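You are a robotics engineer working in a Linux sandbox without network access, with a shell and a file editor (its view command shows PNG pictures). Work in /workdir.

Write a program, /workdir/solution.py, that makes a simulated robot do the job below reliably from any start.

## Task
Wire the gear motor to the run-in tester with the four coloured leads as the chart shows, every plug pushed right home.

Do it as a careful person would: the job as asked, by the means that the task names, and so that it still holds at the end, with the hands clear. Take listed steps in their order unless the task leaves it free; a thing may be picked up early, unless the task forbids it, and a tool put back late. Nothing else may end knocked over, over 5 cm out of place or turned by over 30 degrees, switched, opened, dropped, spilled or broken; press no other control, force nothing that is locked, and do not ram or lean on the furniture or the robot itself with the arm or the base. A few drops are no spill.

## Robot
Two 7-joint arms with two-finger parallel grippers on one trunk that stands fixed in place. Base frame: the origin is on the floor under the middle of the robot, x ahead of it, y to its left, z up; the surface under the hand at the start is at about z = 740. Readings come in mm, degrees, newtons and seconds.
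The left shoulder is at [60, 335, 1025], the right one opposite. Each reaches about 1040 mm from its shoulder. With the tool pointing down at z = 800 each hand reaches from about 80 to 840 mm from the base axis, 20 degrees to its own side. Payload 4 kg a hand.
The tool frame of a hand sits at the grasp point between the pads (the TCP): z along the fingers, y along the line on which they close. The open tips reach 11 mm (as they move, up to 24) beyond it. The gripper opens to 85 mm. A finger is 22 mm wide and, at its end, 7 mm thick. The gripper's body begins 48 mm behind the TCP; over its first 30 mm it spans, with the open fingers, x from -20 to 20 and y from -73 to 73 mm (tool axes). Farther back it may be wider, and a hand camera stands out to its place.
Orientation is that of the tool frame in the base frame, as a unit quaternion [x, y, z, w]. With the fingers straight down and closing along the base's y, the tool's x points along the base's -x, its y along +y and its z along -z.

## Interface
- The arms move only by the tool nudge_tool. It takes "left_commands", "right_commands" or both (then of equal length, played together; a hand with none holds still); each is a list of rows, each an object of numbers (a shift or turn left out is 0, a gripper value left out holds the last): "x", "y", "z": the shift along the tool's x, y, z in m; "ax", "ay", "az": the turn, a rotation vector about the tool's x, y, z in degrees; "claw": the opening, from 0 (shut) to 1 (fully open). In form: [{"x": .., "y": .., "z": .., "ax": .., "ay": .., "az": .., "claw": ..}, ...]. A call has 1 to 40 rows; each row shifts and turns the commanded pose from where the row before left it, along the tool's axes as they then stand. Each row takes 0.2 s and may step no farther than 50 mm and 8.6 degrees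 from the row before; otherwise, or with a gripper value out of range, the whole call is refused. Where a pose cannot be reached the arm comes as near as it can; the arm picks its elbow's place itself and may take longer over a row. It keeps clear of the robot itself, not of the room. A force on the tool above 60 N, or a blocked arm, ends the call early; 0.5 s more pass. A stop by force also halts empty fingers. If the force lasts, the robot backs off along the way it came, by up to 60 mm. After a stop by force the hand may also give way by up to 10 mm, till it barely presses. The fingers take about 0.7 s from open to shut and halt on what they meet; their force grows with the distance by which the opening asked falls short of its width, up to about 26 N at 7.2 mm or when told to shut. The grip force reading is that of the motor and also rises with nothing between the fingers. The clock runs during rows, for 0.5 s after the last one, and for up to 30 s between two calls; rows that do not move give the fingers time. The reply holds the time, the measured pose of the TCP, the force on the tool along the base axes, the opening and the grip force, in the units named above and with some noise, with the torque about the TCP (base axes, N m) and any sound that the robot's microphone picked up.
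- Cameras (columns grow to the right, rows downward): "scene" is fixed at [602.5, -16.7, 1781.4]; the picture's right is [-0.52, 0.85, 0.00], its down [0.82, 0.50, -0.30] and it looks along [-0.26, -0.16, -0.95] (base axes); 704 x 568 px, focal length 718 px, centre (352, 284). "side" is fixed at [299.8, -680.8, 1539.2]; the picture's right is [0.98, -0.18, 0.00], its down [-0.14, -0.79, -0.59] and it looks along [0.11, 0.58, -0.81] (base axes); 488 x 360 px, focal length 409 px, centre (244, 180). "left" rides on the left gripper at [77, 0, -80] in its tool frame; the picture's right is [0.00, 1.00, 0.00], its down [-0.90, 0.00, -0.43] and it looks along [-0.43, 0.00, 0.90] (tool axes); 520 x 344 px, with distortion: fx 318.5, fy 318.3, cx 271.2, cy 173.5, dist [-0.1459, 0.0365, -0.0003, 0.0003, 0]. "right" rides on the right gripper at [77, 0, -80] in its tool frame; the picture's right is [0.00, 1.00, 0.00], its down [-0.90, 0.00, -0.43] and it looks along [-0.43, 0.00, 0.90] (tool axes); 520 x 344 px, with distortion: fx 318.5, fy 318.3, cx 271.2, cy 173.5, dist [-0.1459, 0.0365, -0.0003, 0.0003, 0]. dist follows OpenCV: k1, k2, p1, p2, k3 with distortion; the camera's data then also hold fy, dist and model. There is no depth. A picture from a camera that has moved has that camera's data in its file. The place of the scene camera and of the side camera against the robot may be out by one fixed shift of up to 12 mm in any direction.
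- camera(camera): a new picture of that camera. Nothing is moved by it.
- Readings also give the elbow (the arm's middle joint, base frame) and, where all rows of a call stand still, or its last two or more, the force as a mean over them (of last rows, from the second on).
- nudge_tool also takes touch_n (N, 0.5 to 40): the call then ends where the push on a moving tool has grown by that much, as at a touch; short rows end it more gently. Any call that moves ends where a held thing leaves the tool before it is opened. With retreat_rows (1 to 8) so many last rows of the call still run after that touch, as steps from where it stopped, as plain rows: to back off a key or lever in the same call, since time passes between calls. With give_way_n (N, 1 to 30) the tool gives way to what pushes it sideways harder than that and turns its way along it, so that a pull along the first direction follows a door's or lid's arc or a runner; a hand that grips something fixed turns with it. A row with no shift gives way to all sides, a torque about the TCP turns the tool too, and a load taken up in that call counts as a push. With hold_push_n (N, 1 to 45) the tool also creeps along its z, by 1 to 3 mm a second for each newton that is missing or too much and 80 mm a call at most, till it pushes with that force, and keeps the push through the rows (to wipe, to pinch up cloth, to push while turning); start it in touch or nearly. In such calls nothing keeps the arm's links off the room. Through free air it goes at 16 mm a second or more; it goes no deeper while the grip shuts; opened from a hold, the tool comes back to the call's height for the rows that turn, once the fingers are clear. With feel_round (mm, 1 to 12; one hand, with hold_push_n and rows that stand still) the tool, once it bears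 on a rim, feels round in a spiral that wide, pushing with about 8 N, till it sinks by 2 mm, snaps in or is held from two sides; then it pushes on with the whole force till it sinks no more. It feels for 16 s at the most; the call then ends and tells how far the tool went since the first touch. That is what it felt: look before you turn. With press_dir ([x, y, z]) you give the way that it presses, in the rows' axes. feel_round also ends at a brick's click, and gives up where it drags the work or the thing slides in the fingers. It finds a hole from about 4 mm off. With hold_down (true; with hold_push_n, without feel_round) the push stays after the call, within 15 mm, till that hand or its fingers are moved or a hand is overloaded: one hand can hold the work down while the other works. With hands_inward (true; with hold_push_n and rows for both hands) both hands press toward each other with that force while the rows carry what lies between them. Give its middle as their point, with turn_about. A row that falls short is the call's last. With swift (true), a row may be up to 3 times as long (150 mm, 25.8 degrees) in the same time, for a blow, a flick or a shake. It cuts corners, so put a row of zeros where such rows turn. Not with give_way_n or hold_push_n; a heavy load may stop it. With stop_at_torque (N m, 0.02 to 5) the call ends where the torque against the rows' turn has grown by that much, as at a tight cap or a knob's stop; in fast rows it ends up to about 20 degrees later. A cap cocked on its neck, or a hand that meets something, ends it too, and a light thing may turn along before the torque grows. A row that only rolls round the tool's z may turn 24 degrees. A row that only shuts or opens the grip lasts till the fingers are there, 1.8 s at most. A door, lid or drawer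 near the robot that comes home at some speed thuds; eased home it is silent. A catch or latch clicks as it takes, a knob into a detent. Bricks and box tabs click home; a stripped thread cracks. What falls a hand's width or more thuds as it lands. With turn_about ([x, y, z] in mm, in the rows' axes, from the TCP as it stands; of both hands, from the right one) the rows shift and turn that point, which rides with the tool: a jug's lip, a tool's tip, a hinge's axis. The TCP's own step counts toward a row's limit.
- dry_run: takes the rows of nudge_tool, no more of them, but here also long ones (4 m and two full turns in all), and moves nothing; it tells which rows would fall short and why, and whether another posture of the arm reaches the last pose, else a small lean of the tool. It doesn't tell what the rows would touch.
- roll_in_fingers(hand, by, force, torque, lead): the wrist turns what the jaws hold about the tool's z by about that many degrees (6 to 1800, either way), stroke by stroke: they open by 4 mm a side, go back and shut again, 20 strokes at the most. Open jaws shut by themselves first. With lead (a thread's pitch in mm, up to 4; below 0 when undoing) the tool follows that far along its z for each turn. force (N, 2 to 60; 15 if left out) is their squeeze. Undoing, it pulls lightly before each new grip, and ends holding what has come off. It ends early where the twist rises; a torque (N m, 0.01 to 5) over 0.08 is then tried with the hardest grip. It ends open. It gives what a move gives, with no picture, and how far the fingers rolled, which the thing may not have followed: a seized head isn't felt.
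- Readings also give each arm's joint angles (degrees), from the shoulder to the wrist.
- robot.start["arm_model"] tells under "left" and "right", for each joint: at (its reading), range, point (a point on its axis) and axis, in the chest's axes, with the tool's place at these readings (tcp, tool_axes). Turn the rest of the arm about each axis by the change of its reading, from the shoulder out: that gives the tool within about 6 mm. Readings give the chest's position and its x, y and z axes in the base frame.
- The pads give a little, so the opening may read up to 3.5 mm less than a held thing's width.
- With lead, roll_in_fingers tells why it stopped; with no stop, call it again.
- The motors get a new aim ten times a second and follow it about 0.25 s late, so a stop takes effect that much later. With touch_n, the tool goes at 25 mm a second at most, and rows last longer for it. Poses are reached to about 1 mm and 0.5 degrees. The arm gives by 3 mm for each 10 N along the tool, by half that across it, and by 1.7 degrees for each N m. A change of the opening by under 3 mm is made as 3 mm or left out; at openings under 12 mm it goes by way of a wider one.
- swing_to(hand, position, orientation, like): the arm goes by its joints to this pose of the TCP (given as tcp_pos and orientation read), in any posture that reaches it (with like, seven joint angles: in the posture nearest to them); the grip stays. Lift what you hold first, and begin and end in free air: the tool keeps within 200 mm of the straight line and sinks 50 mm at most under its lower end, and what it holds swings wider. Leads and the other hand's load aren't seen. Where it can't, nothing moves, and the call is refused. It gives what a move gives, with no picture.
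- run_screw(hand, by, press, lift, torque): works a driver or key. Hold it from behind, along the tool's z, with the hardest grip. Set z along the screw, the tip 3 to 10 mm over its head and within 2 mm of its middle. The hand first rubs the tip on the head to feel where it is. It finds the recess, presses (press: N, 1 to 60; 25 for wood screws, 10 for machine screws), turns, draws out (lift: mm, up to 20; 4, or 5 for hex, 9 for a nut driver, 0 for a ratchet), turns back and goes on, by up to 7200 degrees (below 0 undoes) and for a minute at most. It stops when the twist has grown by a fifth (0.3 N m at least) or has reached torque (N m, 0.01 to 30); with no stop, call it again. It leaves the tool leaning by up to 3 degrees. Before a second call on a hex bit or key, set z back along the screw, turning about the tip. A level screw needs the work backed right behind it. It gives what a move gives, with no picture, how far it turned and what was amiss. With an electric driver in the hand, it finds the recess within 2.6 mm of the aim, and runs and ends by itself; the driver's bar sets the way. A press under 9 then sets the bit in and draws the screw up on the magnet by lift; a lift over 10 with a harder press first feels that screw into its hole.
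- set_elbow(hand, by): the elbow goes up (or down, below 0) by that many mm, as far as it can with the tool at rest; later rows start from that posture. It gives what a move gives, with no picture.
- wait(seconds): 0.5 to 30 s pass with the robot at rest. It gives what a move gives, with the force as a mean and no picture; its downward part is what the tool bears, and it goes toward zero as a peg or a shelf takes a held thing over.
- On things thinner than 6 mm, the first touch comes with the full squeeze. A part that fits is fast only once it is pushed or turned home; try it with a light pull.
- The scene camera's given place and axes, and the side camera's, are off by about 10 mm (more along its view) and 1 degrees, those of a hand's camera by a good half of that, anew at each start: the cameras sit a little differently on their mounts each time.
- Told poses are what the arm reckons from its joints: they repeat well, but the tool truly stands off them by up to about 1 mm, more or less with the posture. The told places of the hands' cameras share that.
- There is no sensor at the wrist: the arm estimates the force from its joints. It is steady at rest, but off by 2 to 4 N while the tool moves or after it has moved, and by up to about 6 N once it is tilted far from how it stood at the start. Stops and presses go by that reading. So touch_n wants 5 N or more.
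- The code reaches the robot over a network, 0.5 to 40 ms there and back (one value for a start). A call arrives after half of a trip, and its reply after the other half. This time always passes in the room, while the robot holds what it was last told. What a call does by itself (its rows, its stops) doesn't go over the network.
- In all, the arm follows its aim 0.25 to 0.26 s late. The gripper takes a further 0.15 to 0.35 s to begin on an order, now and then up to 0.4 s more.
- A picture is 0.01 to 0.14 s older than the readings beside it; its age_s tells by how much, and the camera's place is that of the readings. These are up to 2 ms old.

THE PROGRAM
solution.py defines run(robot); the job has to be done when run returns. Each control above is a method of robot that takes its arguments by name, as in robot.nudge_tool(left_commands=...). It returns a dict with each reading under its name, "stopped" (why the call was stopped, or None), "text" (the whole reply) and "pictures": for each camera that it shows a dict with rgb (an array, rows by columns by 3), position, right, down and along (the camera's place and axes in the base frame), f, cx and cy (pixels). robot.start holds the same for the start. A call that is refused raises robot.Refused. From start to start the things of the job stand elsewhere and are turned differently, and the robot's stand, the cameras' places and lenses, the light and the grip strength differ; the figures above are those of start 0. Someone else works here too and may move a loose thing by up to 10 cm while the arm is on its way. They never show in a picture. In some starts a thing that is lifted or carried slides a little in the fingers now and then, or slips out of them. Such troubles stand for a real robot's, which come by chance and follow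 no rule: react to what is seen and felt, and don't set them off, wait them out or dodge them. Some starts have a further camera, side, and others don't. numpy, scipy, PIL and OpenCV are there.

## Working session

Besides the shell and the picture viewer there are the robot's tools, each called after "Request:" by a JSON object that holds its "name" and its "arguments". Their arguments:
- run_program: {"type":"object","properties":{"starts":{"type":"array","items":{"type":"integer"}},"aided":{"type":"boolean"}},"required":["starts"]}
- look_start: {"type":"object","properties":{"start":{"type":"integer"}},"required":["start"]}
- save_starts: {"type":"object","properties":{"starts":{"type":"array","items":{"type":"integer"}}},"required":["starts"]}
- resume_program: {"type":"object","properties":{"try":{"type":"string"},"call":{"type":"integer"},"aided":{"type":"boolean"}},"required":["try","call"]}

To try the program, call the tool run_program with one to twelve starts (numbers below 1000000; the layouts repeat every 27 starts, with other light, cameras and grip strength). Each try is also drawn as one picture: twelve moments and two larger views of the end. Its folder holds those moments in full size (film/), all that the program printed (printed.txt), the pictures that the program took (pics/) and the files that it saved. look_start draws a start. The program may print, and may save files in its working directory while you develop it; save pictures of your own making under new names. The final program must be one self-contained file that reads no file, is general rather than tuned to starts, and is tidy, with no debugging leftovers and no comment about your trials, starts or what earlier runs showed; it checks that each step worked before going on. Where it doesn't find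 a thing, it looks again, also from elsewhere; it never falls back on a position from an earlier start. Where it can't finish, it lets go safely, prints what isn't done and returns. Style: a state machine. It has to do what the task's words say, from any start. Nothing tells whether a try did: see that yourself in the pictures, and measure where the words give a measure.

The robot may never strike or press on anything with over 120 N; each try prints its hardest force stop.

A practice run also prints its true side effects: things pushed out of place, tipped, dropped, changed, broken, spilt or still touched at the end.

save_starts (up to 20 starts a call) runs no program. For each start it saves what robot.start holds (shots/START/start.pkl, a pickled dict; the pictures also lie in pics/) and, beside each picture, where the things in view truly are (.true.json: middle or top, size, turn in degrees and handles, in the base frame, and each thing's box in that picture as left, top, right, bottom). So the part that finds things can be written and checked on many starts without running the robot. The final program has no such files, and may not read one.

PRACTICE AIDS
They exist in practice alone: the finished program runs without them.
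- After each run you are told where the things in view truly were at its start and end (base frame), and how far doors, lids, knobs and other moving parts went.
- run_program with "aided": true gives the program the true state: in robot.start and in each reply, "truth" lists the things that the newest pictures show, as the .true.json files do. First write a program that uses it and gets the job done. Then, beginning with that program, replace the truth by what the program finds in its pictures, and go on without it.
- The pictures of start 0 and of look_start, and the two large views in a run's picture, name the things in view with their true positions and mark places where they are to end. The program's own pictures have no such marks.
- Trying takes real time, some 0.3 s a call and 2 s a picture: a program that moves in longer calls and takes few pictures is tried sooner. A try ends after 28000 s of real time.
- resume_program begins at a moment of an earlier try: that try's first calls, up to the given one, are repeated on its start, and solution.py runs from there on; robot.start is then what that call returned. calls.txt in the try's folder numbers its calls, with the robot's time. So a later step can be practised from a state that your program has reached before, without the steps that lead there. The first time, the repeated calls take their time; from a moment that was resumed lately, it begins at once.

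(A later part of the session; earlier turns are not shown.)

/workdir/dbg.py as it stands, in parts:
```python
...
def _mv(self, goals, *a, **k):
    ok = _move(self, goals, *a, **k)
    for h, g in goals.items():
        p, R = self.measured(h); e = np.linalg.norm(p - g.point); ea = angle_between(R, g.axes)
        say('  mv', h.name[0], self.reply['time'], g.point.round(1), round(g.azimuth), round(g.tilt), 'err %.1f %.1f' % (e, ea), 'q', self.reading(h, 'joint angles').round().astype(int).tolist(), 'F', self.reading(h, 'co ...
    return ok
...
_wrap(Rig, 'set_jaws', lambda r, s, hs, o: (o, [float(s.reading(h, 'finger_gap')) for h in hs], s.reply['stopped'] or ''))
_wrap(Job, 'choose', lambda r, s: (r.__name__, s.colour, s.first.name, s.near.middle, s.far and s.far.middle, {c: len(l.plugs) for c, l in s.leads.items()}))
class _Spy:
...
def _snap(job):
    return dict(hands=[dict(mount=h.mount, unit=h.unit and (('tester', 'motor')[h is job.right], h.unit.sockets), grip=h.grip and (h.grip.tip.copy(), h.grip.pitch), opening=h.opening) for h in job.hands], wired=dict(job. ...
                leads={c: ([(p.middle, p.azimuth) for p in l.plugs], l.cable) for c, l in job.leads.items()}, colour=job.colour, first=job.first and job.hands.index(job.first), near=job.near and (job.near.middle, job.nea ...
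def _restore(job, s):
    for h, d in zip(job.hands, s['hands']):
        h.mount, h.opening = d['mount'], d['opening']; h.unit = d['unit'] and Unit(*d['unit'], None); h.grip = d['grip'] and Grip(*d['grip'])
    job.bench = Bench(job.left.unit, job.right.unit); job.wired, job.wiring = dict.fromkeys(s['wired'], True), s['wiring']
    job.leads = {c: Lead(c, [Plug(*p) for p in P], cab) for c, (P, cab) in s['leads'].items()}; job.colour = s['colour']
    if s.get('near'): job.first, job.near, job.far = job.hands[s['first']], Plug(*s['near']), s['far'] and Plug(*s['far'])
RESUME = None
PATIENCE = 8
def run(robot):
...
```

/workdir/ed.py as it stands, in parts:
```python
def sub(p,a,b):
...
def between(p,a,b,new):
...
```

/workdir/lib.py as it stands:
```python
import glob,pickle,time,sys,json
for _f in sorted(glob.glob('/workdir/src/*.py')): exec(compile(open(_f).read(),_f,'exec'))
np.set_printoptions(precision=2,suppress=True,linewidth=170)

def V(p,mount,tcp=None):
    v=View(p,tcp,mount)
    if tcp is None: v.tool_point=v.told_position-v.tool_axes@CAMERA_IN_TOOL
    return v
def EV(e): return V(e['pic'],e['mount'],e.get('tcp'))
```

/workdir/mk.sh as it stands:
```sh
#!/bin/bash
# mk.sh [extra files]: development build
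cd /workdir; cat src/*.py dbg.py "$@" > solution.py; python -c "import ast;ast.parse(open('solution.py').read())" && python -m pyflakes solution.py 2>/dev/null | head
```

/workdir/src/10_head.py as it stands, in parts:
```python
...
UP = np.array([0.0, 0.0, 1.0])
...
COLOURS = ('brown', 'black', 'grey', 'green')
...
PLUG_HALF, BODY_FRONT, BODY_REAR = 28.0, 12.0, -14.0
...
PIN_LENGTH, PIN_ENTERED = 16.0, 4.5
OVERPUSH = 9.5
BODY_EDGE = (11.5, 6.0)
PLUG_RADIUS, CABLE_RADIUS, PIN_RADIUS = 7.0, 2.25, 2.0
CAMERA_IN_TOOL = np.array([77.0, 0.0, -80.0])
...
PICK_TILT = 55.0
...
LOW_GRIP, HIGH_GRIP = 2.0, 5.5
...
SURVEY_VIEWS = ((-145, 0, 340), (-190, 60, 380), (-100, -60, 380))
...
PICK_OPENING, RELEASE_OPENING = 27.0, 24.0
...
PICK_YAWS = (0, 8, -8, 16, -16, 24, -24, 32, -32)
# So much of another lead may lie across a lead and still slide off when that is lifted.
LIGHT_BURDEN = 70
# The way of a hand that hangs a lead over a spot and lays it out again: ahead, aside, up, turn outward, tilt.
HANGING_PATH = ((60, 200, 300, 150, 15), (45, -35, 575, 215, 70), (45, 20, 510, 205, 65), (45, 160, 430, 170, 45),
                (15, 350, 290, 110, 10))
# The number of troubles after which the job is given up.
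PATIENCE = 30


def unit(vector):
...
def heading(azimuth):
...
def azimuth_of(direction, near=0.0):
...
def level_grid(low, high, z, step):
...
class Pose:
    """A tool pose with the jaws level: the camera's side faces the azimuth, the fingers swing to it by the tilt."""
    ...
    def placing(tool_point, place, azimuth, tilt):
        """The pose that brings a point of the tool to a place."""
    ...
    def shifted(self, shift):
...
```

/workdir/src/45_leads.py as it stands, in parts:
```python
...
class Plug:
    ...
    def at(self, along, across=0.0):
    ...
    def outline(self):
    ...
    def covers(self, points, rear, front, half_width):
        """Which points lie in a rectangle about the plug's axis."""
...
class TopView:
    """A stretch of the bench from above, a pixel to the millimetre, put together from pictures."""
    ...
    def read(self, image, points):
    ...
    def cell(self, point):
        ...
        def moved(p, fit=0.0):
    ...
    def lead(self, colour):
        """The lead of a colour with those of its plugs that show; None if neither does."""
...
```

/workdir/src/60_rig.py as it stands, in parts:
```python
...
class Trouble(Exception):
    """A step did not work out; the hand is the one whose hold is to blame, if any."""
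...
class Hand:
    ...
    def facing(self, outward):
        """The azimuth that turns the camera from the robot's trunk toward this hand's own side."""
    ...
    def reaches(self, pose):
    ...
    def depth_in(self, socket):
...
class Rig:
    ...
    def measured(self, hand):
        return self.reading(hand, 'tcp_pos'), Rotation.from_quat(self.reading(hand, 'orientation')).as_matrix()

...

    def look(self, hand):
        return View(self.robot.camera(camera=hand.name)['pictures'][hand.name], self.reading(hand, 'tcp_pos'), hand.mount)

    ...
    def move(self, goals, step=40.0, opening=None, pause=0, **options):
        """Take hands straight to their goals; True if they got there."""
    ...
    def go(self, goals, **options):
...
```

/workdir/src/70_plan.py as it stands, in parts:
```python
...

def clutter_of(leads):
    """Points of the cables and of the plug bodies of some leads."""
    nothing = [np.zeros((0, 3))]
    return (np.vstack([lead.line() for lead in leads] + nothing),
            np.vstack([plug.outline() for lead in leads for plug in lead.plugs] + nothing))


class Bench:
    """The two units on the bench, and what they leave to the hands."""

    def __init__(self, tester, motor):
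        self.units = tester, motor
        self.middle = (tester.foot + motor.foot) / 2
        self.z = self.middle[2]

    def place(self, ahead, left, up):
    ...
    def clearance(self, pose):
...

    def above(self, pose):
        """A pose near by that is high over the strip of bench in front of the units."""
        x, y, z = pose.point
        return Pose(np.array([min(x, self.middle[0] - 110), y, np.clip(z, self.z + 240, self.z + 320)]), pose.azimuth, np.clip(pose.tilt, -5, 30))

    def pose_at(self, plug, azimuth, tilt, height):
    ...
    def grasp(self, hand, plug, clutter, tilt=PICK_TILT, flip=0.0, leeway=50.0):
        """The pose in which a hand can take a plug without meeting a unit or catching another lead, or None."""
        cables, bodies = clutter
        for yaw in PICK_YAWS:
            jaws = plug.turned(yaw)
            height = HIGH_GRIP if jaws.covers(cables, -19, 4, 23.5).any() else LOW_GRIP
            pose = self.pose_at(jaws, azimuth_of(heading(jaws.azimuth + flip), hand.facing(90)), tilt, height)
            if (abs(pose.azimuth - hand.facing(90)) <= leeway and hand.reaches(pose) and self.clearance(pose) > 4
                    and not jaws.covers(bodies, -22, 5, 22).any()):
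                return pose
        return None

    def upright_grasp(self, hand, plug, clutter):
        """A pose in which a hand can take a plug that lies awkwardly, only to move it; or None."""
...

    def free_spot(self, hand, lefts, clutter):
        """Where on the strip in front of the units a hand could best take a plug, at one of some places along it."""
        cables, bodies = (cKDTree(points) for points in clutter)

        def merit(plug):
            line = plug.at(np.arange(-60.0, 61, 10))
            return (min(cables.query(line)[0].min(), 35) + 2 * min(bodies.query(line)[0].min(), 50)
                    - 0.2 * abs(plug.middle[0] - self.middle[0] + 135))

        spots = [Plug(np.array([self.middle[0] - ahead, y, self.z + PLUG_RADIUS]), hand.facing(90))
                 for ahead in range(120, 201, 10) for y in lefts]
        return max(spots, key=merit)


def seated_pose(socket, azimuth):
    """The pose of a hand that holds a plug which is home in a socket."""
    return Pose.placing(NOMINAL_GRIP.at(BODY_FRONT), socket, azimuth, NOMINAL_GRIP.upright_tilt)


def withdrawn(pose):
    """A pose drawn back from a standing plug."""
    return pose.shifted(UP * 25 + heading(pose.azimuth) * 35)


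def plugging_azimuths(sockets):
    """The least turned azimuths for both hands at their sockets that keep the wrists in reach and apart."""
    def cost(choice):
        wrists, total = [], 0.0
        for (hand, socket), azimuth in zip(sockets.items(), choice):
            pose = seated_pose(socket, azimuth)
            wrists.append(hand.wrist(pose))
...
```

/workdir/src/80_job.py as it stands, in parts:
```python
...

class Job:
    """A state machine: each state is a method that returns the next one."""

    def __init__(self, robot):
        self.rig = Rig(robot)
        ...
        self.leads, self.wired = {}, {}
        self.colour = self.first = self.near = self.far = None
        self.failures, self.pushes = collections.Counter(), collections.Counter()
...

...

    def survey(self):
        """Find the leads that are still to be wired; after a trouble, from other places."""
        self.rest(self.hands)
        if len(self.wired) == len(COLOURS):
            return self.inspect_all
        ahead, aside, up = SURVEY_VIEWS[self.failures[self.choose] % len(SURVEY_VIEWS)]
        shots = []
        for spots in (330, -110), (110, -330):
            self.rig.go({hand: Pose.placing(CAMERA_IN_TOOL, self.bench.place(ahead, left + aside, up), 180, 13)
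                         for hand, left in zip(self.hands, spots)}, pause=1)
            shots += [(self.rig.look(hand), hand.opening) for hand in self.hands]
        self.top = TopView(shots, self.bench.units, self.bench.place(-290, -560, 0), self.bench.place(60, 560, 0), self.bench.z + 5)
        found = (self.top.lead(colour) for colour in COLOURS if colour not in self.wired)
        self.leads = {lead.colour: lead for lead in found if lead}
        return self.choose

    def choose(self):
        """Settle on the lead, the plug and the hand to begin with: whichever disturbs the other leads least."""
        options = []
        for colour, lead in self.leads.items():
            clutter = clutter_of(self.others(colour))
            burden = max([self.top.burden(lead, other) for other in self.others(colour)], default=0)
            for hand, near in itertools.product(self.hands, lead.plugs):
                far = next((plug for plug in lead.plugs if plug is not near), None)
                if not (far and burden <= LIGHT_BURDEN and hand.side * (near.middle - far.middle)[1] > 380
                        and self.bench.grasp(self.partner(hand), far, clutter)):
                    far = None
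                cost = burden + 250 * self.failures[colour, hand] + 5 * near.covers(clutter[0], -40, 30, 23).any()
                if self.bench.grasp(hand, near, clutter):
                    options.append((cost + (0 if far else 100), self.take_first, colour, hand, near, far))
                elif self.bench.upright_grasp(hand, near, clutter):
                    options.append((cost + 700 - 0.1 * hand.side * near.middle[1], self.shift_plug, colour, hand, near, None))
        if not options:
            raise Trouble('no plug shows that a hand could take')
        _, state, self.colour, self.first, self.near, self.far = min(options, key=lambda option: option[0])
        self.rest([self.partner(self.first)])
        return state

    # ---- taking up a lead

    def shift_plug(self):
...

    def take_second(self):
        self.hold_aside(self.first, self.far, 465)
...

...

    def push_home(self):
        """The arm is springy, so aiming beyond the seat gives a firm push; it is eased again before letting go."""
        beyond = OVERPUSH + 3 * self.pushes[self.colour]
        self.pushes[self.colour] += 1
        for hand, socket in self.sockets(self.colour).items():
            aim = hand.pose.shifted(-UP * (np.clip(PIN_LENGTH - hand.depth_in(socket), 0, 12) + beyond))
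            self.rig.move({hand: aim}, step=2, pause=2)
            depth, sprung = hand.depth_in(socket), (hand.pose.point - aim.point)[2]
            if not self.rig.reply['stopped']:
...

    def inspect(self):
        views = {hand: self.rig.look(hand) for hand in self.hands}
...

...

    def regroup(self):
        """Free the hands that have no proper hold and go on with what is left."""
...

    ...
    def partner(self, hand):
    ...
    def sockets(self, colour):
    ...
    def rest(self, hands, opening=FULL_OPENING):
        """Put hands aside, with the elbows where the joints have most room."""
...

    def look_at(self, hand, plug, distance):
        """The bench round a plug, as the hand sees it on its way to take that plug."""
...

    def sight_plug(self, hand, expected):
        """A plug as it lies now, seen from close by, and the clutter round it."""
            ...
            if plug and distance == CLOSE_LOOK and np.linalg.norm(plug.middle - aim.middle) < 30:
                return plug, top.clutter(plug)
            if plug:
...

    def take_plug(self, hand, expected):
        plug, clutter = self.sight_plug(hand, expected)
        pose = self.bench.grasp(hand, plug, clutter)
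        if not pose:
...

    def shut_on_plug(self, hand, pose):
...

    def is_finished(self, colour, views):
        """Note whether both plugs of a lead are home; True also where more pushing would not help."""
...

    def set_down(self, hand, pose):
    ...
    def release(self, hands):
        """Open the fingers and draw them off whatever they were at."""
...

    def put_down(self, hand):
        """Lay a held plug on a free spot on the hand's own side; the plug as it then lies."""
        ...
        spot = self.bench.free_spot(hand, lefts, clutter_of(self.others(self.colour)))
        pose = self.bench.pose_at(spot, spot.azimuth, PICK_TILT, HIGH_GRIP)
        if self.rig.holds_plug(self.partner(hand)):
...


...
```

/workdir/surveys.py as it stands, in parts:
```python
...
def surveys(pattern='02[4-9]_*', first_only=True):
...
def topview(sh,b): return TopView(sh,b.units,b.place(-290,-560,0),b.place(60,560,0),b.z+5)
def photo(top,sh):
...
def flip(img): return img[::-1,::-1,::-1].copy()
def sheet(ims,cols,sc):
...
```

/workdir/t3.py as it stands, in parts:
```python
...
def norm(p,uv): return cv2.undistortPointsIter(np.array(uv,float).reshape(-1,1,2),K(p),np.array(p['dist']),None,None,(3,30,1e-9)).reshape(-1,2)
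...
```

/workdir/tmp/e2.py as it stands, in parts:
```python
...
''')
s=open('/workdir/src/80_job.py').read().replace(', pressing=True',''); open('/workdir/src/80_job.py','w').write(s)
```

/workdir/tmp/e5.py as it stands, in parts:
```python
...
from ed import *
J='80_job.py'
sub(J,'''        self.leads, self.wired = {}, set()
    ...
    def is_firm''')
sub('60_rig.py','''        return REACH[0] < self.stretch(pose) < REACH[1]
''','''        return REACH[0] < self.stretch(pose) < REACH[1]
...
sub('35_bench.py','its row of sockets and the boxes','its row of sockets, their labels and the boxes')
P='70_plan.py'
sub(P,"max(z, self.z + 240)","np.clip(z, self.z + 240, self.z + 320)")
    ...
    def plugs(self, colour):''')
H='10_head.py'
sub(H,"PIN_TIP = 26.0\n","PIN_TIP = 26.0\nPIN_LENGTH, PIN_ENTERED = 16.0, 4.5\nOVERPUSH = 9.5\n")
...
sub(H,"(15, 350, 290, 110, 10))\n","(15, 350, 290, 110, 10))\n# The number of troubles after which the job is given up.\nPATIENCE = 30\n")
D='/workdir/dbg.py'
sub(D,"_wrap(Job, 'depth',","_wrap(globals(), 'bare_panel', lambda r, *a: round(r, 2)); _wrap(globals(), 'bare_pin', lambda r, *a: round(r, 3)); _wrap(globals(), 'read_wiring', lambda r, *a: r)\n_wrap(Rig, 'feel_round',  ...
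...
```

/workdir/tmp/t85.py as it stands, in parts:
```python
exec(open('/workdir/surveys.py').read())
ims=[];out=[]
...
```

View /workdir/tmp/a.png

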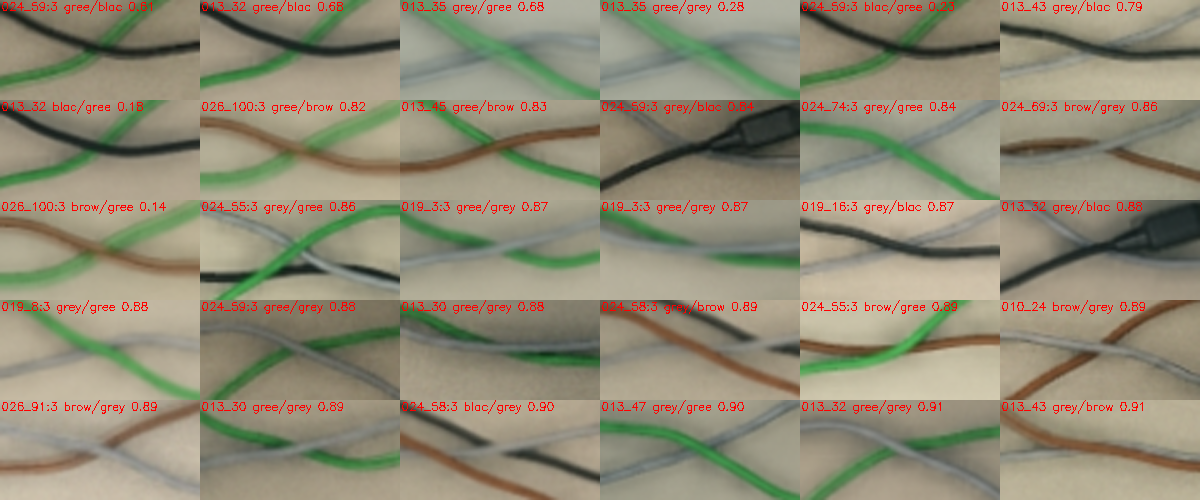

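```bash
cd /workdir && python - <<'E'
exec(open('ed.py').read())
sub('10_head.py','''# So much of another lead may lie across a lead and still slide off when that is lifted.
LIGHT_BURDEN = 70
''','''# Two cables touch where their middle lines are this near.
TOUCHING = 6.0
''')
sub('10_head.py','''                (15, 350, 290, 110, 10))
''','''                (15, 350, 290, 110, 10))
# The way of a hand that first pulls a caught lead out lengthwise.
PULLING_PATH = ((-20, 430, 110, 100, 10), (-20, 680, 170, 100, 0), (0, 560, 400, 120, 10))
''')
between('70_plan.py','    def free_spot(','def seated_pose','''    def free_spot(self, hand, lefts, clutter):
        """Where on the strip in front of the units a hand could best take a plug, at one of some places along it."""
        spots = [Plug(np.array([self.middle[0] - ahead, y, self.z + PLUG_RADIUS]), hand.facing(90))
                 for ahead in range(120, 201, 10) for y in lefts]
        return max(spots, key=lambda spot: clutter.room(spot) - 0.2 * abs(spot.middle[0] - self.middle[0] + 135))

    def relaying(self, hand, taker, pose, plug, tail, clutter):
        """The poses that swing the free tail of a lead through the air and lay it out afresh, or None.

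        The tail is to lie straight and across no other lead, with its plug where the taker can get at it.
        """
        anchor, length = tail[-1], len(tail) + BODY_REAR
        azimuth = azimuth_of(heading(taker.facing(90)), plug.azimuth)

        def merit(spot):
            slack = length - np.linalg.norm(spot.middle - anchor)
            return (clutter.room(spot) - 200 * clutter.crossings(np.linspace(anchor, spot.at(PLUG_HALF), 150))
                    - 0.5 * abs(slack + 10) + 60 * self.admits(taker, self.pose_at(spot, taker.facing(90), PICK_TILT, LOW_GRIP)))

        places = level_grid(self.place(-205, -440, 0), self.place(-60, 441, 0), self.z + PLUG_RADIUS, 10)[:, ::2]
        for spot in sorted((Plug(place, azimuth) for place in places.reshape(-1, 3)), key=merit, reverse=True):
            down = self.pose_at(spot, pose.azimuth + azimuth - plug.azimuth, pose.tilt, HIGH_GRIP)
            height = np.clip(0.7 * length, 40, 260)
            aloft = down.shifted(unit(anchor - spot.middle) * 0.55 * height + UP * height)
            if self.admits(hand, down) and self.admits(hand, aloft):
                return pose.shifted(UP * height / 2), aloft, down
        return None


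''')
between('70_plan.py','def clutter_of','class Bench','''class Clutter:
    """Points of the cables and of the plug bodies that lie about."""

    def __init__(self, cables, bodies):
        self.cables, self.bodies = cKDTree(cables), cKDTree(bodies)

    @staticmethod
    def of(leads):
        nothing = [np.zeros((0, 3))]
        return Clutter(np.vstack([lead.line() for lead in leads] + nothing),
                       np.vstack([plug.outline() for lead in leads for plug in lead.plugs] + nothing))

    def room(self, plug):
        """A measure of how free a plug would lie."""
        line = plug.at(np.arange(-60.0, 61, 10))
        return min(self.cables.query(line)[0].min(), 35) + 2 * min(self.bodies.query(line)[0].min(), 50)

    def touches(self, line):
        return self.cables.query(line)[0] < TOUCHING

    def crossings(self, line):
        return ndimage.label(self.touches(line))[1]

    def free_tail(self, line, buried):
        """The part of a lead, from the start of its line, that can be lifted without lifting another."""
        if not buried.any():
            return line
        clear = np.flatnonzero(~self.touches(line[:buried.argmax()]))
        return line[:clear.max(initial=0) + 1]


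''')
sub('70_plan.py','''    def above(self, pose):''','''    def admits(self, hand, pose):
        return hand.reaches(pose) and self.clearance(pose) > 4

    def above(self, pose):''')
sub('70_plan.py','''        cables, bodies = clutter
        for yaw''','''        for yaw''')
sub('70_plan.py','jaws.covers(cables, -19','jaws.covers(clutter.cables.data, -19')
sub('70_plan.py','''leeway and hand.reaches(pose) and self.clearance(pose) > 4
                    and not jaws.covers(bodies, -22''','''leeway and self.admits(hand, pose)
                    and not jaws.covers(clutter.bodies.data, -22''')
between('80_job.py','    def survey(self):','    def take_second','''    def survey(self):
        """Find the leads that are still to be wired; where a plug doesn't show, look from other places too."""
        self.rest(self.hands)
        wanted = [colour for colour in COLOURS if colour not in self.wired]
        if not wanted:
            return self.inspect_all
        most = -1
        for view in np.roll(SURVEY_VIEWS, -self.failures[self.choose], axis=0):
            top = self.look_over(*view)
            leads = {lead.colour: lead for lead in map(top.lead, wanted) if lead}
            count = sum(len(lead.plugs) for lead in leads.values())
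            if count > most:
                most, self.top, self.leads = count, top, leads
            if most == 2 * len(wanted):
                break
        return self.choose

    def choose(self):
        """Settle on the lead, the plug and the hand to go on with."""
        options = [option for lead in self.leads.values() for option in self.options(lead)]
        if not options:
            raise Trouble('no plug shows that a hand could take')
        choice = min(options, key=lambda option: option.cost + 250 * self.failures[option.colour, option.hand])
        _, state, self.colour, self.first, self.near, self.far, self.tail, self.buried = choice
        self.rest([self.partner(self.first)])
        return state

    def options(self, lead):
        """The ways to begin on a lead. One that is lifted from under another takes that along, so this comes last."""
        others = self.others(lead.colour)
        clutter, under = Clutter.of(others), self.top.buried(lead, others)
        buried = under.any()
        for hand, (near, order) in itertools.product(self.hands, zip(lead.plugs, (1, -1))):
            tail = clutter.free_tail(lead.line()[::order], under[::order])
            far = next((plug for plug in lead.plugs if plug is not near), None)
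            if not (far and not buried and hand.side * (near.middle - far.middle)[1] > 380
                    and self.bench.grasp(self.partner(hand), far, clutter)):
                far = None
            crowding = (135 - clutter.room(near)) / 10
            if self.bench.grasp(hand, near, clutter):
                cost = 1200 if buried else 0 if far else 100
                yield Option(cost + crowding, self.take_first, lead.colour, hand, near, far, tail, buried)
            if self.bench.upright_grasp(hand, near, clutter):
                cost = 300 if not buried else 500 + len(tail) / 4 if clutter.crossings(tail) else 1400
                yield Option(cost + crowding - 0.1 * hand.side * near.middle[1], self.shift_plug,
                             lead.colour, hand, near, None, tail, buried)

    # ---- taking up a lead

    def shift_plug(self):
        """Move one end of a lead off the leads that it lies across, and to where its plug can be taken properly."""
        hand, clutter = self.first, Clutter.of(self.others(self.colour))
        taker = self.left if heading(self.near.azimuth)[1] > 0 else self.right
        pose = self.bench.upright_grasp(hand, self.near, clutter)
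        way = self.bench.relaying(hand, taker, pose, self.near, self.tail, clutter)
        if not way:
            raise Trouble(f'there is no place to move the {self.colour} plug to')
        self.rig.go({hand: self.bench.above(pose)})
        self.rig.go({hand: Pose(np.r_[pose.point[:2], hand.pose.point[2]], pose.azimuth, pose.tilt)}, opening=PICK_OPENING)
        self.shut_on_plug(hand, pose)
        for waypoint in way[:-1]:
            self.rig.go({hand: waypoint}, step=20, pause=1)
        self.set_down(hand, way[-1])
        return self.try_anew()

    def take_first(self):
        self.take_plug(self.first, self.near, leeway=25)
        return self.take_second if self.far else self.draw_out

    def draw_out(self):
        """Lift the lead by one plug until it hangs free, then lay the other plug where it can be taken."""
        hand, second = self.first, self.partner(self.first)
        self.far = self.bench.free_spot(second, hand.side * np.array([-60, -30, 0]), Clutter.of(self.others(self.colour)))
        foot = self.far.middle - UP * PLUG_RADIUS - [0, hand.side * 30, 0]
        caught = self.buried or self.failures[self.colour] % 2
        if not self.buried:
            self.rig.go({hand: self.bench.above(hand.pose)}, step=25)
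        for ahead, aside, up, outward, tilt in (PULLING_PATH if caught else ()) + HANGING_PATH:
            self.rig.go({hand: Pose(foot + [ahead, hand.side * aside, up], hand.facing(outward), tilt)}, step=25, pause=2)
        if not self.buried:
            return self.take_second
        self.put_down(hand, self.far.middle[1] + hand.side * 470)
        return self.try_anew()

''')
sub('80_job.py','''class Job:
''','''Option = collections.namedtuple('Option', 'cost state colour hand near far tail buried')


class Job:
''')
sub('80_job.py','self.colour = self.first = self.near = self.far = None','self.colour = self.first = self.near = self.far = self.tail = self.buried = None')
between('80_job.py','    def push_home(self):','    def inspect(self)','''    def push_home(self):
        self.pushes[self.colour] += 1
        for hand, socket in self.sockets(self.colour).items():
            self.push_in(hand, socket)
        self.release(self.hands)
        return self.inspect

''')
sub('80_job.py','''    def is_finished(self''','''    def push_in(self, hand, socket):
        """The arm is springy, so aiming beyond the seat gives a firm push; it grows until the plug snaps home."""
        aim = hand.pose.shifted(-UP * (np.clip(PIN_LENGTH - hand.depth_in(socket), 0, 12) + OVERPUSH))
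        for _ in range(3):
            self.rig.move({hand: aim}, step=2, pause=2)
            depth, sprung, snapped = hand.depth_in(socket), (hand.pose.point - aim.point)[2], self.rig.heard('snap')
            if snapped or self.rig.reply['stopped'] or sprung > MOST_SPRUNG:
                break
            aim = aim.shifted(-UP * 3)
        if not self.rig.reply['stopped']:
            self.rig.move({hand: hand.pose.shifted(UP * max(sprung - 1, 0))}, step=3)
        if not snapped and depth < PIN_LENGTH - 4:
            raise Trouble(f'the {self.colour} plug does not go home', hand)

    def is_finished(self''')
sub('10_head.py','OVERPUSH = 9.5\n','OVERPUSH, MOST_SPRUNG = 9.5, 13.5\n')
sub('60_rig.py','''    def look(self, hand):''','''    def heard(self, sound):
        return sound in str(self.reply.get('sound'))

    def look(self, hand):''')
sub('80_job.py','''    def regroup(self):''','''    def try_anew(self):
        """The state to go on with after a lead has only been moved."""
        self.failures[self.colour, self.first] += 1
        self.patience -= 1
        return self.survey if self.patience > 0 else self.finish

    def regroup(self):''')
sub('80_job.py','''    def look_at(self, hand, plug, distance):''','''    def look_over(self, ahead, aside, up):
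        """The whole strip of bench in front of the units, from two pictures of each hand."""
        shots = []
        for spots in (330, -110), (110, -330):
            self.rig.go({hand: Pose.placing(CAMERA_IN_TOOL, self.bench.place(ahead, left + aside, up), 180, 13)
                         for hand, left in zip(self.hands, spots)}, pause=1)
            shots += [(self.rig.look(hand), hand.opening) for hand in self.hands]
        return TopView(shots, self.bench.units, self.bench.place(-290, -560, 0), self.bench.place(60, 560, 0), self.bench.z + 5)

    def look_at(self, hand, plug, distance):''')
sub('80_job.py','''    def take_plug(self, hand, expected):
        plug, clutter = self.sight_plug(hand, expected)
''','''    def take_plug(self, hand, expected, leeway=np.inf):
        plug, clutter = self.sight_plug(hand, expected)
        if np.linalg.norm(plug.middle - expected.middle) > leeway:
            raise Trouble(f'the {self.colour} lead has been moved')
''')
sub('80_job.py','return plug, top.clutter(plug)','return plug, Clutter(*top.clutter(plug))')
between('80_job.py','    def put_down(self, hand):','        pose = self.bench.pose_at(spot','''    def put_down(self, hand, left=None):
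        """Lay a held plug on a free spot on the hand's own side; the plug as it then lies."""
        left = self.bench.middle[1] + hand.side * 260 if left is None else left
        lefts = hand.side * np.clip(hand.side * left + np.array([-40, 0, 40]), 20, 420)
        spot = self.bench.free_spot(hand, lefts, Clutter.of(self.others(self.colour)))
''')
s=open('src/80_job.py').read().replace('clutter_of(','Clutter.of('); open('src/80_job.py','w').write(s)
sub('/workdir/dbg.py',"self.reply.get('sound') or self.reply.get('heard') or ''","self.reply.get('sound') or (self.reply.get('heard') and 'HEARD '+self.reply['heard']) or ''")
sub('/workdir/dbg.py',"far=job.far and (job.far.middle, job.far.azimuth))","far=job.far and (job.far.middle, job.far.azimuth), tail=job.tail, buried=job.buried)")
sub('/workdir/dbg.py',"job.colour = s['colour']\n","job.colour = s['colour']; job.tail, job.buried = s.get('tail'), s.get('buried')\n")
sub('/workdir/dbg.py',"s.far and s.far.middle, {","s.far and s.far.middle, len(s.tail), s.buried, {")
sub('/workdir/dbg.py',"PATIENCE = 8","PATIENCE = 10")
E
cat > t_plan.py <<'E'
# simulate the order of choices on logged surveys; draw the planned relayings
exec(open('/workdir/surveys.py').read())
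class R0:
    start={f'{h}_{k}':v for h in('left','right') for k,v in (('tcp_pos',[400,0,1000]),('orientation',[0,1,0,0]))}
ims=[]
for name,sh,b,wired,tr in surveys(sys.argv[1],len(sys.argv)<3):
    if not sh: continue
    job=Job(R0); job.rest=lambda h:None; job.left.unit,job.right.unit=b.units; job.bench=b; job.top=top=topview(sh,b)
    job.leads={c:l for c in COLOURS if c not in wired and (l:=top.lead(c))}; out=[]
    while job.leads:
        t=time.time()
        try: s=job.choose()
        except Trouble as e: out.append(str(e)); break
        out.append('%s:%s%s%s'%(job.colour,job.first.name[0],':SHIFT' if s==job.shift_plug else '' if job.far else ':HANG',':BURIED' if job.buried else ''))
        if s==job.shift_plug:
            cl=Clutter.of(job.others(job.colour)); pose=b.upright_grasp(job.first,job.near,cl); taker=job.left if heading(job.near.azimuth)[1]>0 else job.right
            way=b.relaying(job.first,taker,pose,job.near,job.tail,cl); ph=photo(top,sh); out.append('(%.1fs)'%(time.time()-t))
            for p in job.tail: ph[top.cell(p)]=(255,255,0)
            if way:
                for p in np.linspace(job.tail[-1],way[-1].point,300): ph[top.cell(p)]=(255,0,0)
            ims.append(cv2.putText(flip(ph)[50:310,90:-90].copy(),name+str(list(job.leads)),(5,255),0,0.6,(0,0,255),1)); break
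        del job.leads[job.colour]
    print(int(name.split(':')[0].split('_')[1])%27,name,*out)
if ims: sheet(ims,2,0.8)
E
python t_plan.py '026_* 024_* 019_*'; ./mk.sh
```

```text
16 019_16:3 brown:r green:r black:r grey:l
3 019_3:3 brown:l black:l grey:l green:r:HANG
7 019_7:3 brown:l black:r grey:l green:l
8 019_8:3 black:r brown:l:SHIFT:BURIED (0.7s)
1 024_55:3 green:r brown:l grey:r:HANG black:l
2 024_56:3 grey:l brown:r:HANG green:r black:l
4 024_58:3 brown:l grey:l black:r green:r:HANG
5 024_59:3 brown:r black:r:SHIFT:BURIED (0.8s)
6 024_60:3 brown:l black:r green:l grey:r:HANG
14 024_68:3 brown:l black:l green:l grey:r:HANG
15 024_69:3 grey:r green:l brown:l black:l
20 024_74:3 black:l green:r:HANG grey:r brown:l
19 026_100:3 grey:l black:r brown:l green:l
21 026_102:3 black:r green:l brown:l grey:r:HANG
22 026_103:3 black:l grey:r brown:l green:l
23 026_104:3 brown:l black:l grey:l green:l
25 026_106:3 brown:r black:r green:r grey:l
9 026_90:3 black:l green:r brown:l grey:r:HANG
10 026_91:3 black:r green:r brown:l:SHIFT:BURIED (0.6s)
11 026_92:3 grey:l green:r brown:l black:l
12 026_93:3 grey:l black:l brown:l green:l
13 026_94:3 black:l green:r brown:l grey:r:HANG
17 026_98:3 black:l grey:r brown:l green:l
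```

View /workdir/tmp/a.png

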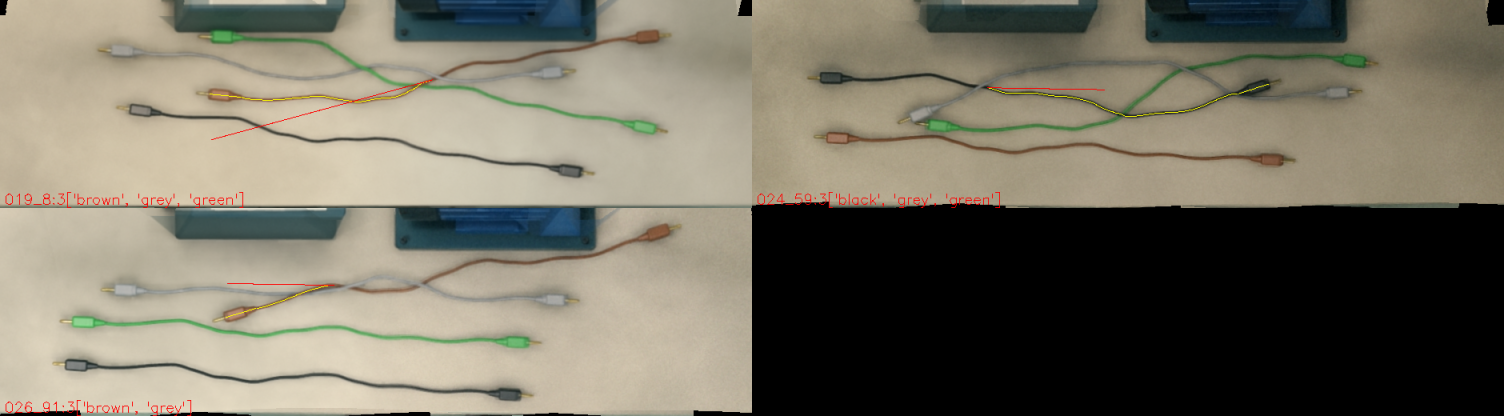

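```bash
cd /workdir && cat > exp6.py <<'E'

def choose(self):
    if self.failures['done']: return None
    options = [o for lead in self.leads.values() for o in self.options(lead) if o.buried and o.state == self.take_first]
    choice = max(options, key=lambda o: len(o.tail))
    _, state, self.colour, self.first, self.near, self.far, self.tail, self.buried = choice
    self.rest([self.partner(self.first)]); self.failures['done'] += 1
    print(self.colour, self.first.name, len(self.tail))
    return state
Job.choose = choose
def draw_out(self):
    hand, second = self.first, self.partner(self.first)
    self.rig.go({second: Pose.placing(CAMERA_IN_TOOL, self.bench.place(-145, -hand.side * 0, 400), 180, 13)})
    self.rig.look(second)
    start = hand.pose.point; pull = 580 - len(self.tail)
    for share in (0.25, 0.5, 0.75, 1):
        self.rig.go({hand: Pose(np.array([max(start[0], 335), start[1] + hand.side * pull * share, self.bench.z + 45]), hand.facing(90), 35)}, step=15, pause=1)
        self.rig.look(second)
    self.rest([second])
    self.far = self.bench.free_spot(second, hand.side * np.array([-60, -30, 0]), Clutter.of(self.others(self.colour)))
    foot = self.far.middle - UP * PLUG_RADIUS - [0, hand.side * 30, 0]
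    for ahead, aside, up, outward, tilt in ((40, 560, 400, 120, 10),) + HANGING_PATH:
        self.rig.go({hand: Pose(foot + [ahead, hand.side * aside, up], hand.facing(outward), tilt)}, step=25, pause=2)
    self.put_down(hand, self.far.middle[1] + hand.side * 470)
    return self.survey
Job.draw_out = draw_out
E
./mk.sh exp6.py
```

```text
(no output)
```

Request:
{"name": "run_program", "arguments": {"starts": [84,86,89,97,118], "aided": true}}

```text
start 84: the program ran to its end; ended at 181 s after 157 calls; force stops 0; side effects: none; picture: runs/027_start84/film.png
truly, at the start (base frame, mm): brown test lead middle [366.0, 42.0, 743.0]; brown test plug middle [365.0, 314.0, 747.0], turned 75.0 degrees; brown test plug middle [366.0, -232.0, 747.0], turned 95.0 degrees; black test lead middle [347.0, -135.0, 743.0]; black test plug middle [345.0, 138.0, 747.0], turned 75.0 degrees; black test plug middle [349.0, -408.0, 747.0], turned 96.0 degrees; grey test lead middle [408.0, 12.0, 745.0]; grey test plug middle [411.0, 284.0, 747.0], turned 71.0 degrees; grey test plug middle [399.0, -259.0, 747.0], turned -65.0 degrees; green test lead middle [411.0, -62.0, 743.0]; green test plug middle [434.0, 207.0, 747.0], turned 84.0 degrees; green test plug middle [380.0, -332.0, 747.0], turned 68.0 degrees; wiring chart middle [753.0, -105.0, 873.0], turned -82.0 degrees
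truly, at the end (base frame, mm): brown test lead middle [365.0, 42.0, 743.0]; brown test plug middle [365.0, 314.0, 747.0], turned 77.0 degrees; brown test plug middle [366.0, -232.0, 747.0], turned 96.0 degrees; black test lead middle [347.0, -135.0, 743.0]; black test plug middle [345.0, 138.0, 747.0], turned 76.0 degrees; black test plug middle [349.0, -408.0, 747.0], turned 95.0 degrees; grey test lead middle [402.0, 7.0, 743.0]; grey test plug middle [411.0, 278.0, 747.0], turned 78.0 degrees; grey test plug middle [386.0, -264.0, 747.0], turned 79.0 degrees; green test lead middle [221.0, -213.0, 722.0]; green test plug middle [339.0, -17.0, 750.0], turned -13.0 degrees; green test plug middle [289.0, -421.0, 750.0], turned -50.0 degrees; wiring chart middle [753.0, -105.0, 873.0], turned -82.0 degrees; ear defenders middle [805.0, -475.0, 781.0], turned -110.0 degrees
green right 166
Trouble: a move fell short (out of reach)
draw_out:green [110s] draw_out:green | wired 0 t 181.3

start 86: the program ran to its end; ended at 155 s after 140 calls; force stops 0; side effects: none; picture: runs/027_start86/film.png
truly, at the start (base frame, mm): brown test lead middle [259.0, -34.0, 743.0]; brown test plug middle [272.0, 239.0, 747.0], turned 72.0 degrees; brown test plug middle [246.0, -306.0, 747.0], turned 92.0 degrees; black test lead middle [327.0, -24.0, 744.0]; black test plug middle [347.0, 247.0, 747.0], turned 92.0 degrees; black test plug middle [336.0, -291.0, 747.0], turned -26.0 degrees; grey test lead middle [346.0, -125.0, 744.0]; grey test plug middle [302.0, 136.0, 747.0], turned -66.0 degrees; grey test plug middle [329.0, -391.0, 747.0], turned 150.0 degrees; green test lead middle [328.0, -150.0, 743.0]; green test plug middle [288.0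, 113.0, 747.0], turned 52.0 degrees; green test plug middle [368.0, -412.0, 747.0], turned 64.0 degrees; wiring chart middle [688.0, -200.0, 873.0], turned -101.0 degrees; marker pen middle [755.0, 295.0, 749.0], turned -65.0 degrees
truly, at the end (base frame, mm): brown test lead middle [259.0, -34.0, 743.0]; brown test plug middle [272.0, 239.0, 747.0], turned 72.0 degrees; brown test plug middle [246.0, -306.0, 747.0], turned 167.0 degrees; black test lead middle [317.0, -189.0, 743.0]; black test plug middle [333.0, 68.0, 747.0], turned 63.0 degrees; black test plug middle [273.0, -430.0, 747.0], turned -75.0 degrees; grey test lead middle [342.0, -128.0, 745.0]; grey test plug middle [299.0, 138.0, 747.0], turned -29.0 degrees; grey test plug middle [328.0, -397.0, 747.0], turned 136.0 degrees; green test lead middle [328.0, -150.0, 743.0]; green test plug middle [287.0, 113.0, 747.0], turned 59.0 degrees; green test plug middle [368.0, -412.0, 747.0], turned 81.0 degrees; wiring chart middle [688.0, -200.0, 873.0], turned -101.0 degrees; ear defenders middle [755.0, -575.0, 781.0], turned -110.0 degrees
black right 360
Trouble: a move fell short (out of reach)
Trouble: a move fell short (out of reach)
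Trouble: a move fell short (out of reach)
draw_out:black [109s] draw_out:black [120s] draw_out:black [130s] | wired 0 t 154.8

start 89: the program ran to its end; ended at 164 s after 143 calls; force stops 0; side effects: none; picture: runs/027_start89/film.png
truly, at the start (base frame, mm): brown test lead middle [399.0, -148.0, 744.0]; brown test plug middle [376.0, 120.0, 747.0], turned 73.0 degrees; brown test plug middle [448.0, -416.0, 747.0], turned 61.0 degrees; black test lead middle [319.0, -50.0, 743.0]; black test plug middle [357.0, 221.0, 747.0], turned 68.0 degrees; black test plug middle [281.0, -320.0, 747.0], turned 87.0 degrees; grey test lead middle [408.0, -27.0, 744.0]; grey test plug middle [430.0, 243.0, 747.0], turned -180.0 degrees; grey test plug middle [403.0, -297.0, 747.0], turned -38.0 degrees; green test lead middle [393.0, -146.0, 743.0]; green test plug middle [448.0, 118.0, 747.0], turned 116.0 degrees; green test plug middle [335.0, -412.0, 747.0], turned 17.0 degrees; wiring chart middle [744.0, 53.0, 873.0], turned -90.0 degrees
truly, at the end (base frame, mm): brown test lead middle [388.0, -202.0, 743.0]; brown test plug middle [372.0, 66.0, 747.0], turned 39.0 degrees; brown test plug middle [467.0, -460.0, 747.0], turned 168.0 degrees; black test lead middle [317.0, -49.0, 743.0]; black test plug middle [357.0, 221.0, 747.0], turned 76.0 degrees; black test plug middle [281.0, -320.0, 747.0], turned 85.0 degrees; grey test lead middle [397.0, -82.0, 743.0]; grey test plug middle [425.0, 189.0, 747.0], turned 75.0 degrees; grey test plug middle [406.0, -353.0, 747.0], turned -129.0 degrees; green test lead middle [338.0, -204.0, 748.0]; green test plug middle [275.0, 49.0, 747.0], turned 8.0 degrees; green test plug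 middle [358.0, -416.0, 749.0], turned -68.0 degrees; wiring chart middle [744.0, 53.0, 873.0], turned -90.0 degrees; ear defenders middle [805.0, -525.0, 781.0], turned -110.0 degrees
green right 292
draw_out:green | wired 0 t 163.5

start 97: the program ran to its end; ended at 173 s after 160 calls; force stops 0; side effects: none; picture: runs/027_start97/film.png
truly, at the start (base frame, mm): brown test lead middle [331.0, -198.0, 744.0]; brown test plug middle [295.0, 38.0, 747.0], turned -40.0 degrees; brown test plug middle [312.0, -465.0, 747.0], turned 53.0 degrees; black test lead middle [284.0, -106.0, 743.0]; black test plug middle [320.0, 164.0, 747.0], turned 124.0 degrees; black test plug middle [236.0, -374.0, 747.0], turned 50.0 degrees; grey test lead middle [304.0, -73.0, 743.0]; grey test plug middle [276.0, 197.0, 747.0], turned 54.0 degrees; grey test plug middle [334.0, -342.0, 747.0], turned 69.0 degrees; green test lead middle [265.0, -167.0, 744.0]; green test plug middle [258.0, 104.0, 747.0], turned 32.0 degrees; green test plug middle [274.0, -439.0, 747.0], turned 138.0 degrees; ear defenders middle [755.0, -625.0, 781.0], turned -110.0 degrees; wiring chart middle [674.0, -236.0, 873.0], turned -77.0 degrees
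truly, at the end (base frame, mm): brown test lead middle [307.0, -132.0, 743.0]; brown test plug middle [326.0, 138.0, 747.0], turned 61.0 degrees; brown test plug middle [313.0, -404.0, 747.0], turned 95.0 degrees; black test lead middle [281.0, -98.0, 744.0]; black test plug middle [319.0, 172.0, 747.0], turned -97.0 degrees; black test plug middle [236.0, -368.0, 747.0], turned 95.0 degrees; grey test lead middle [281.0, 180.0, 744.0]; grey test plug middle [307.0, 378.0, 749.0], turned -58.0 degrees; grey test plug middle [250.0, -57.0, 750.0], turned 166.0 degrees; green test lead middle [265.0, -167.0, 744.0]; green test plug middle [258.0, 104.0, 747.0], turned 57.0 degrees; green test plug middle [274.0, -439.0, 747.0], turned 131.0 degrees; wiring chart middle [674.0, -236.0, 873.0], turned -77.0 degrees; ear defenders middle [755.0, -625.0, 781.0], turned -110.0 degrees
grey left 248
draw_out:grey | wired 0 t 173.2

start 118: the program ran to its end; ended at 205 s after 183 calls; force stops 0; side effects: none; picture: runs/027_start118/film.png
truly, at the start (base frame, mm): brown test lead middle [412.0, -214.0, 743.0]; brown test plug middle [360.0, 51.0, 747.0], turned -73.0 degrees; brown test plug middle [464.0, -480.0, 747.0], turned 158.0 degrees; black test lead middle [280.0, -22.0, 743.0]; black test plug middle [297.0, 251.0, 747.0], turned 72.0 degrees; black test plug middle [263.0, -294.0, 747.0], turned 91.0 degrees; grey test lead middle [390.0, -81.0, 744.0]; grey test plug middle [390.0, 190.0, 747.0], turned 42.0 degrees; grey test plug middle [380.0, -352.0, 747.0], turned 137.0 degrees; green test lead middle [339.0, -31.0, 743.0]; green test plug middle [351.0, 242.0, 747.0], turned 72.0 degrees; green test plug middle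 [328.0, -304.0, 747.0], turned 92.0 degrees; ear defenders middle [805.0, -575.0, 781.0], turned -110.0 degrees
truly, at the end (base frame, mm): brown test lead middle [395.0, -216.0, 743.0]; brown test plug middle [353.0, 52.0, 747.0], turned 90.0 degrees; brown test plug middle [464.0, -479.0, 747.0], turned 129.0 degrees; black test lead middle [280.0, -22.0, 743.0]; black test plug middle [297.0, 251.0, 747.0], turned 72.0 degrees; black test plug middle [263.0, -294.0, 747.0], turned 70.0 degrees; grey test lead middle [256.0, -241.0, 741.0]; grey test plug middle [335.0, -29.0, 750.0], turned -33.0 degrees; grey test plug middle [376.0, -430.0, 749.0], turned -45.0 degrees; green test lead middle [339.0, -31.0, 743.0]; green test plug middle [351.0, 242.0, 747.0], turned 71.0 degrees; green test plug middle [328.0, -304.0, 747.0], turned 91.0 degrees; wiring chart middle [728.0, -83.0, 873.0], turned -79.0 degrees; ear defenders middle [805.0, -575.0, 781.0], turned -110.0 degrees
grey right 317
Trouble: a move fell short (out of reach)
Trouble: a move fell short (out of reach)
Trouble: a move fell short (out of reach)
Trouble: a move fell short (out of reach)
draw_out:grey [102s] draw_out:grey [114s] draw_out:grey [128s] [140s] draw_out:grey | wired 0 t 204.8
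```

```bash
cd /workdir; for s in 84 86 118; do grep -B3 TROUBLE runs/027_start$s/trace.txt | grep -v "^--" | cut -c1-260 | head -12; done; cat > tmp/t86.py <<'E'
exec(open('/workdir/surveys.py').read())
ims=[]
for name,sh,b,wired,tr in surveys(sys.argv[1],False):
    top=topview(sh,b); ims.append(cv2.putText(flip(photo(top,sh))[40:330,40:-40].copy(),name,(5,280),0,0.8,(0,0,255),2))
sheet(ims,int(sys.argv[2]),float(sys.argv[3]))
E
python tmp/t86.py '027_*' 2 0.62
```

```text
  DRY left hand would fall short: row 13 (row 13: the arm would meet the other arm; short by 11.0 mm and 0.0 degrees; no clear posture reaches the last pose from here; it does with the tool turned by [-29.0, 0.0, 7.0] degrees about the base axes)
  DRY left hand would fall short: row 13 (row 13: the arm would meet the other arm; short by 11.0 mm and 0.0 degrees; no clear posture reaches the last pose from here; it does with the tool turned by [-29.0, 0.0, 7.0] degrees about the base axes)
  mv l 110.0 [ 396.2  -25.2 1044.7] 180 13 err 506.1 12.9 q [-74, 15, -61, 96, -167, -78, 11] F [-0.5  1.  -0.7] g 85.2  !!! 
TROUBLE a move fell short (out of reach)
  DRY left hand would fall short: row 13, 14, 15, 16 (row 13: the arm would meet the other arm; short by 14.0 mm and 0.0 degrees; no clear posture reaches the last pose from here)
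  DRY left hand would fall short: row 13, 14, 15, 16 (row 13: the arm would meet the other arm; short by 14.0 mm and 0.0 degrees; no clear posture reaches the last pose from here)
  mv l 109.0 [ 348.  -125.4 1044.5] 180 13 err 606.4 12.8 q [-72, 14, -58, 96, -168, -78, 12] F [ 0.   1.  -0.6] g 85.2  !!! 
TROUBLE a move fell short (out of reach)
  DRY left hand would fall short: row 15, 16 (row 15: the arm would meet the other arm; short by 30.0 mm and 1.0 degrees; no clear posture reaches the last pose from here; it does with the tool turned by [-10.0, 11.0, 2.0] degrees about the base axes)
  DRY left hand would fall short: row 15, 16 (row 15: the arm would meet the other arm; short by 30.0 mm and 1.0 degrees; no clear posture reaches the last pose from here; it does with the tool turned by [-10.0, 11.0, 2.0] degrees about the base axes)
  mv l 120.1 [ 348.  -125.4 1044.5] 180 13 err 606.9 12.8 q [-65, 12, -48, 96, -171, -77, 16] F [0.1 1.9 0.3] g 85.2  !!! 
TROUBLE a move fell short (out of reach)
  DRY left hand would fall short: row 15, 16 (row 15: the arm would meet the other arm; short by 7.0 mm and 0.0 degrees; no clear posture reaches the last pose from here; it does with the tool turned by [-10.0, 11.0, 2.0] degrees about the base axes)
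  DRY left hand would fall short: row 15, 16 (row 15: the arm would meet the other arm; short by 7.0 mm and 0.0 degrees; no clear posture reaches the last pose from here; it does with the tool turned by [-10.0, 11.0, 2.0] degrees about the base axes)
  mv l 130.4 [ 348.  -125.4 1044.5] 180 13 err 607.0 12.8 q [-65, 11, -48, 96, -171, -77, 16] F [-0.2  0.3 -1.2] g 85.2  !!! 
TROUBLE a move fell short (out of reach)
  DRY left hand would fall short: row 14, 15, 16 (row 14: the arm would meet the other arm; short by 7.0 mm and 0.0 degrees; no clear posture reaches the last pose from here)
  DRY left hand would fall short: row 14, 15, 16 (row 14: the arm would meet the other arm; short by 7.0 mm and 0.0 degrees; no clear posture reaches the last pose from here)
  mv l 102.4 [ 396.9 -124.5 1044.8] 180 13 err 603.8 12.9 q [-83, 26, -84, 96, -154, -82, -4] F [0.6 0.5 0.3] g 85.0  !!! 
TROUBLE a move fell short (out of reach)
  DRY left hand would fall short: row 16 (row 16: the arm would meet the other arm; short by 11.0 mm and 0.0 degrees; no clear posture reaches the last pose from here; it does with the tool turned by [-15.0, 0.0, 3.0] degrees about the base axes)
  DRY left hand would fall short: row 16 (row 16: the arm would meet the other arm; short by 11.0 mm and 0.0 degrees; no clear posture reaches the last pose from here; it does with the tool turned by [-15.0, 0.0, 3.0] degrees about the base axes)
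  mv l 113.8 [ 396.9 -124.5 1044.8] 180 13 err 603.7 12.8 q [-54, 9, -34, 96, -175, -76, 20] F [1.3 0.7 0.2] g 85.0  !!! 
TROUBLE a move fell short (out of reach)
  DRY right hand would fall short: row 3, 4, 5, 6, 7, 8, 9, 10, 11, 12, 13, 14, 15, 16 (row 3: the arm would meet the other arm; short by 11.0 mm and 0.0 degrees; another posture of the arm reaches the last pose)
  DRY right hand would fall short: row 2, 3, 4, 5, 6, 7, 8, 9, 10, 11, 12, 13, 14, 15, 16 (row 2: the arm would meet the other arm; short by 6.0 mm and 0.0 degrees; another posture of the arm reaches the last pose)
  mv r 127.9 [ 375.  -398.6  785.1] 270 35 err 238.7 6.9 q [-11, 14, -45, 110, -144, -80, 47] F [-1.1  0.9 -3.1] g 14.0  !!! 
TROUBLE a move fell short (out of reach)
```

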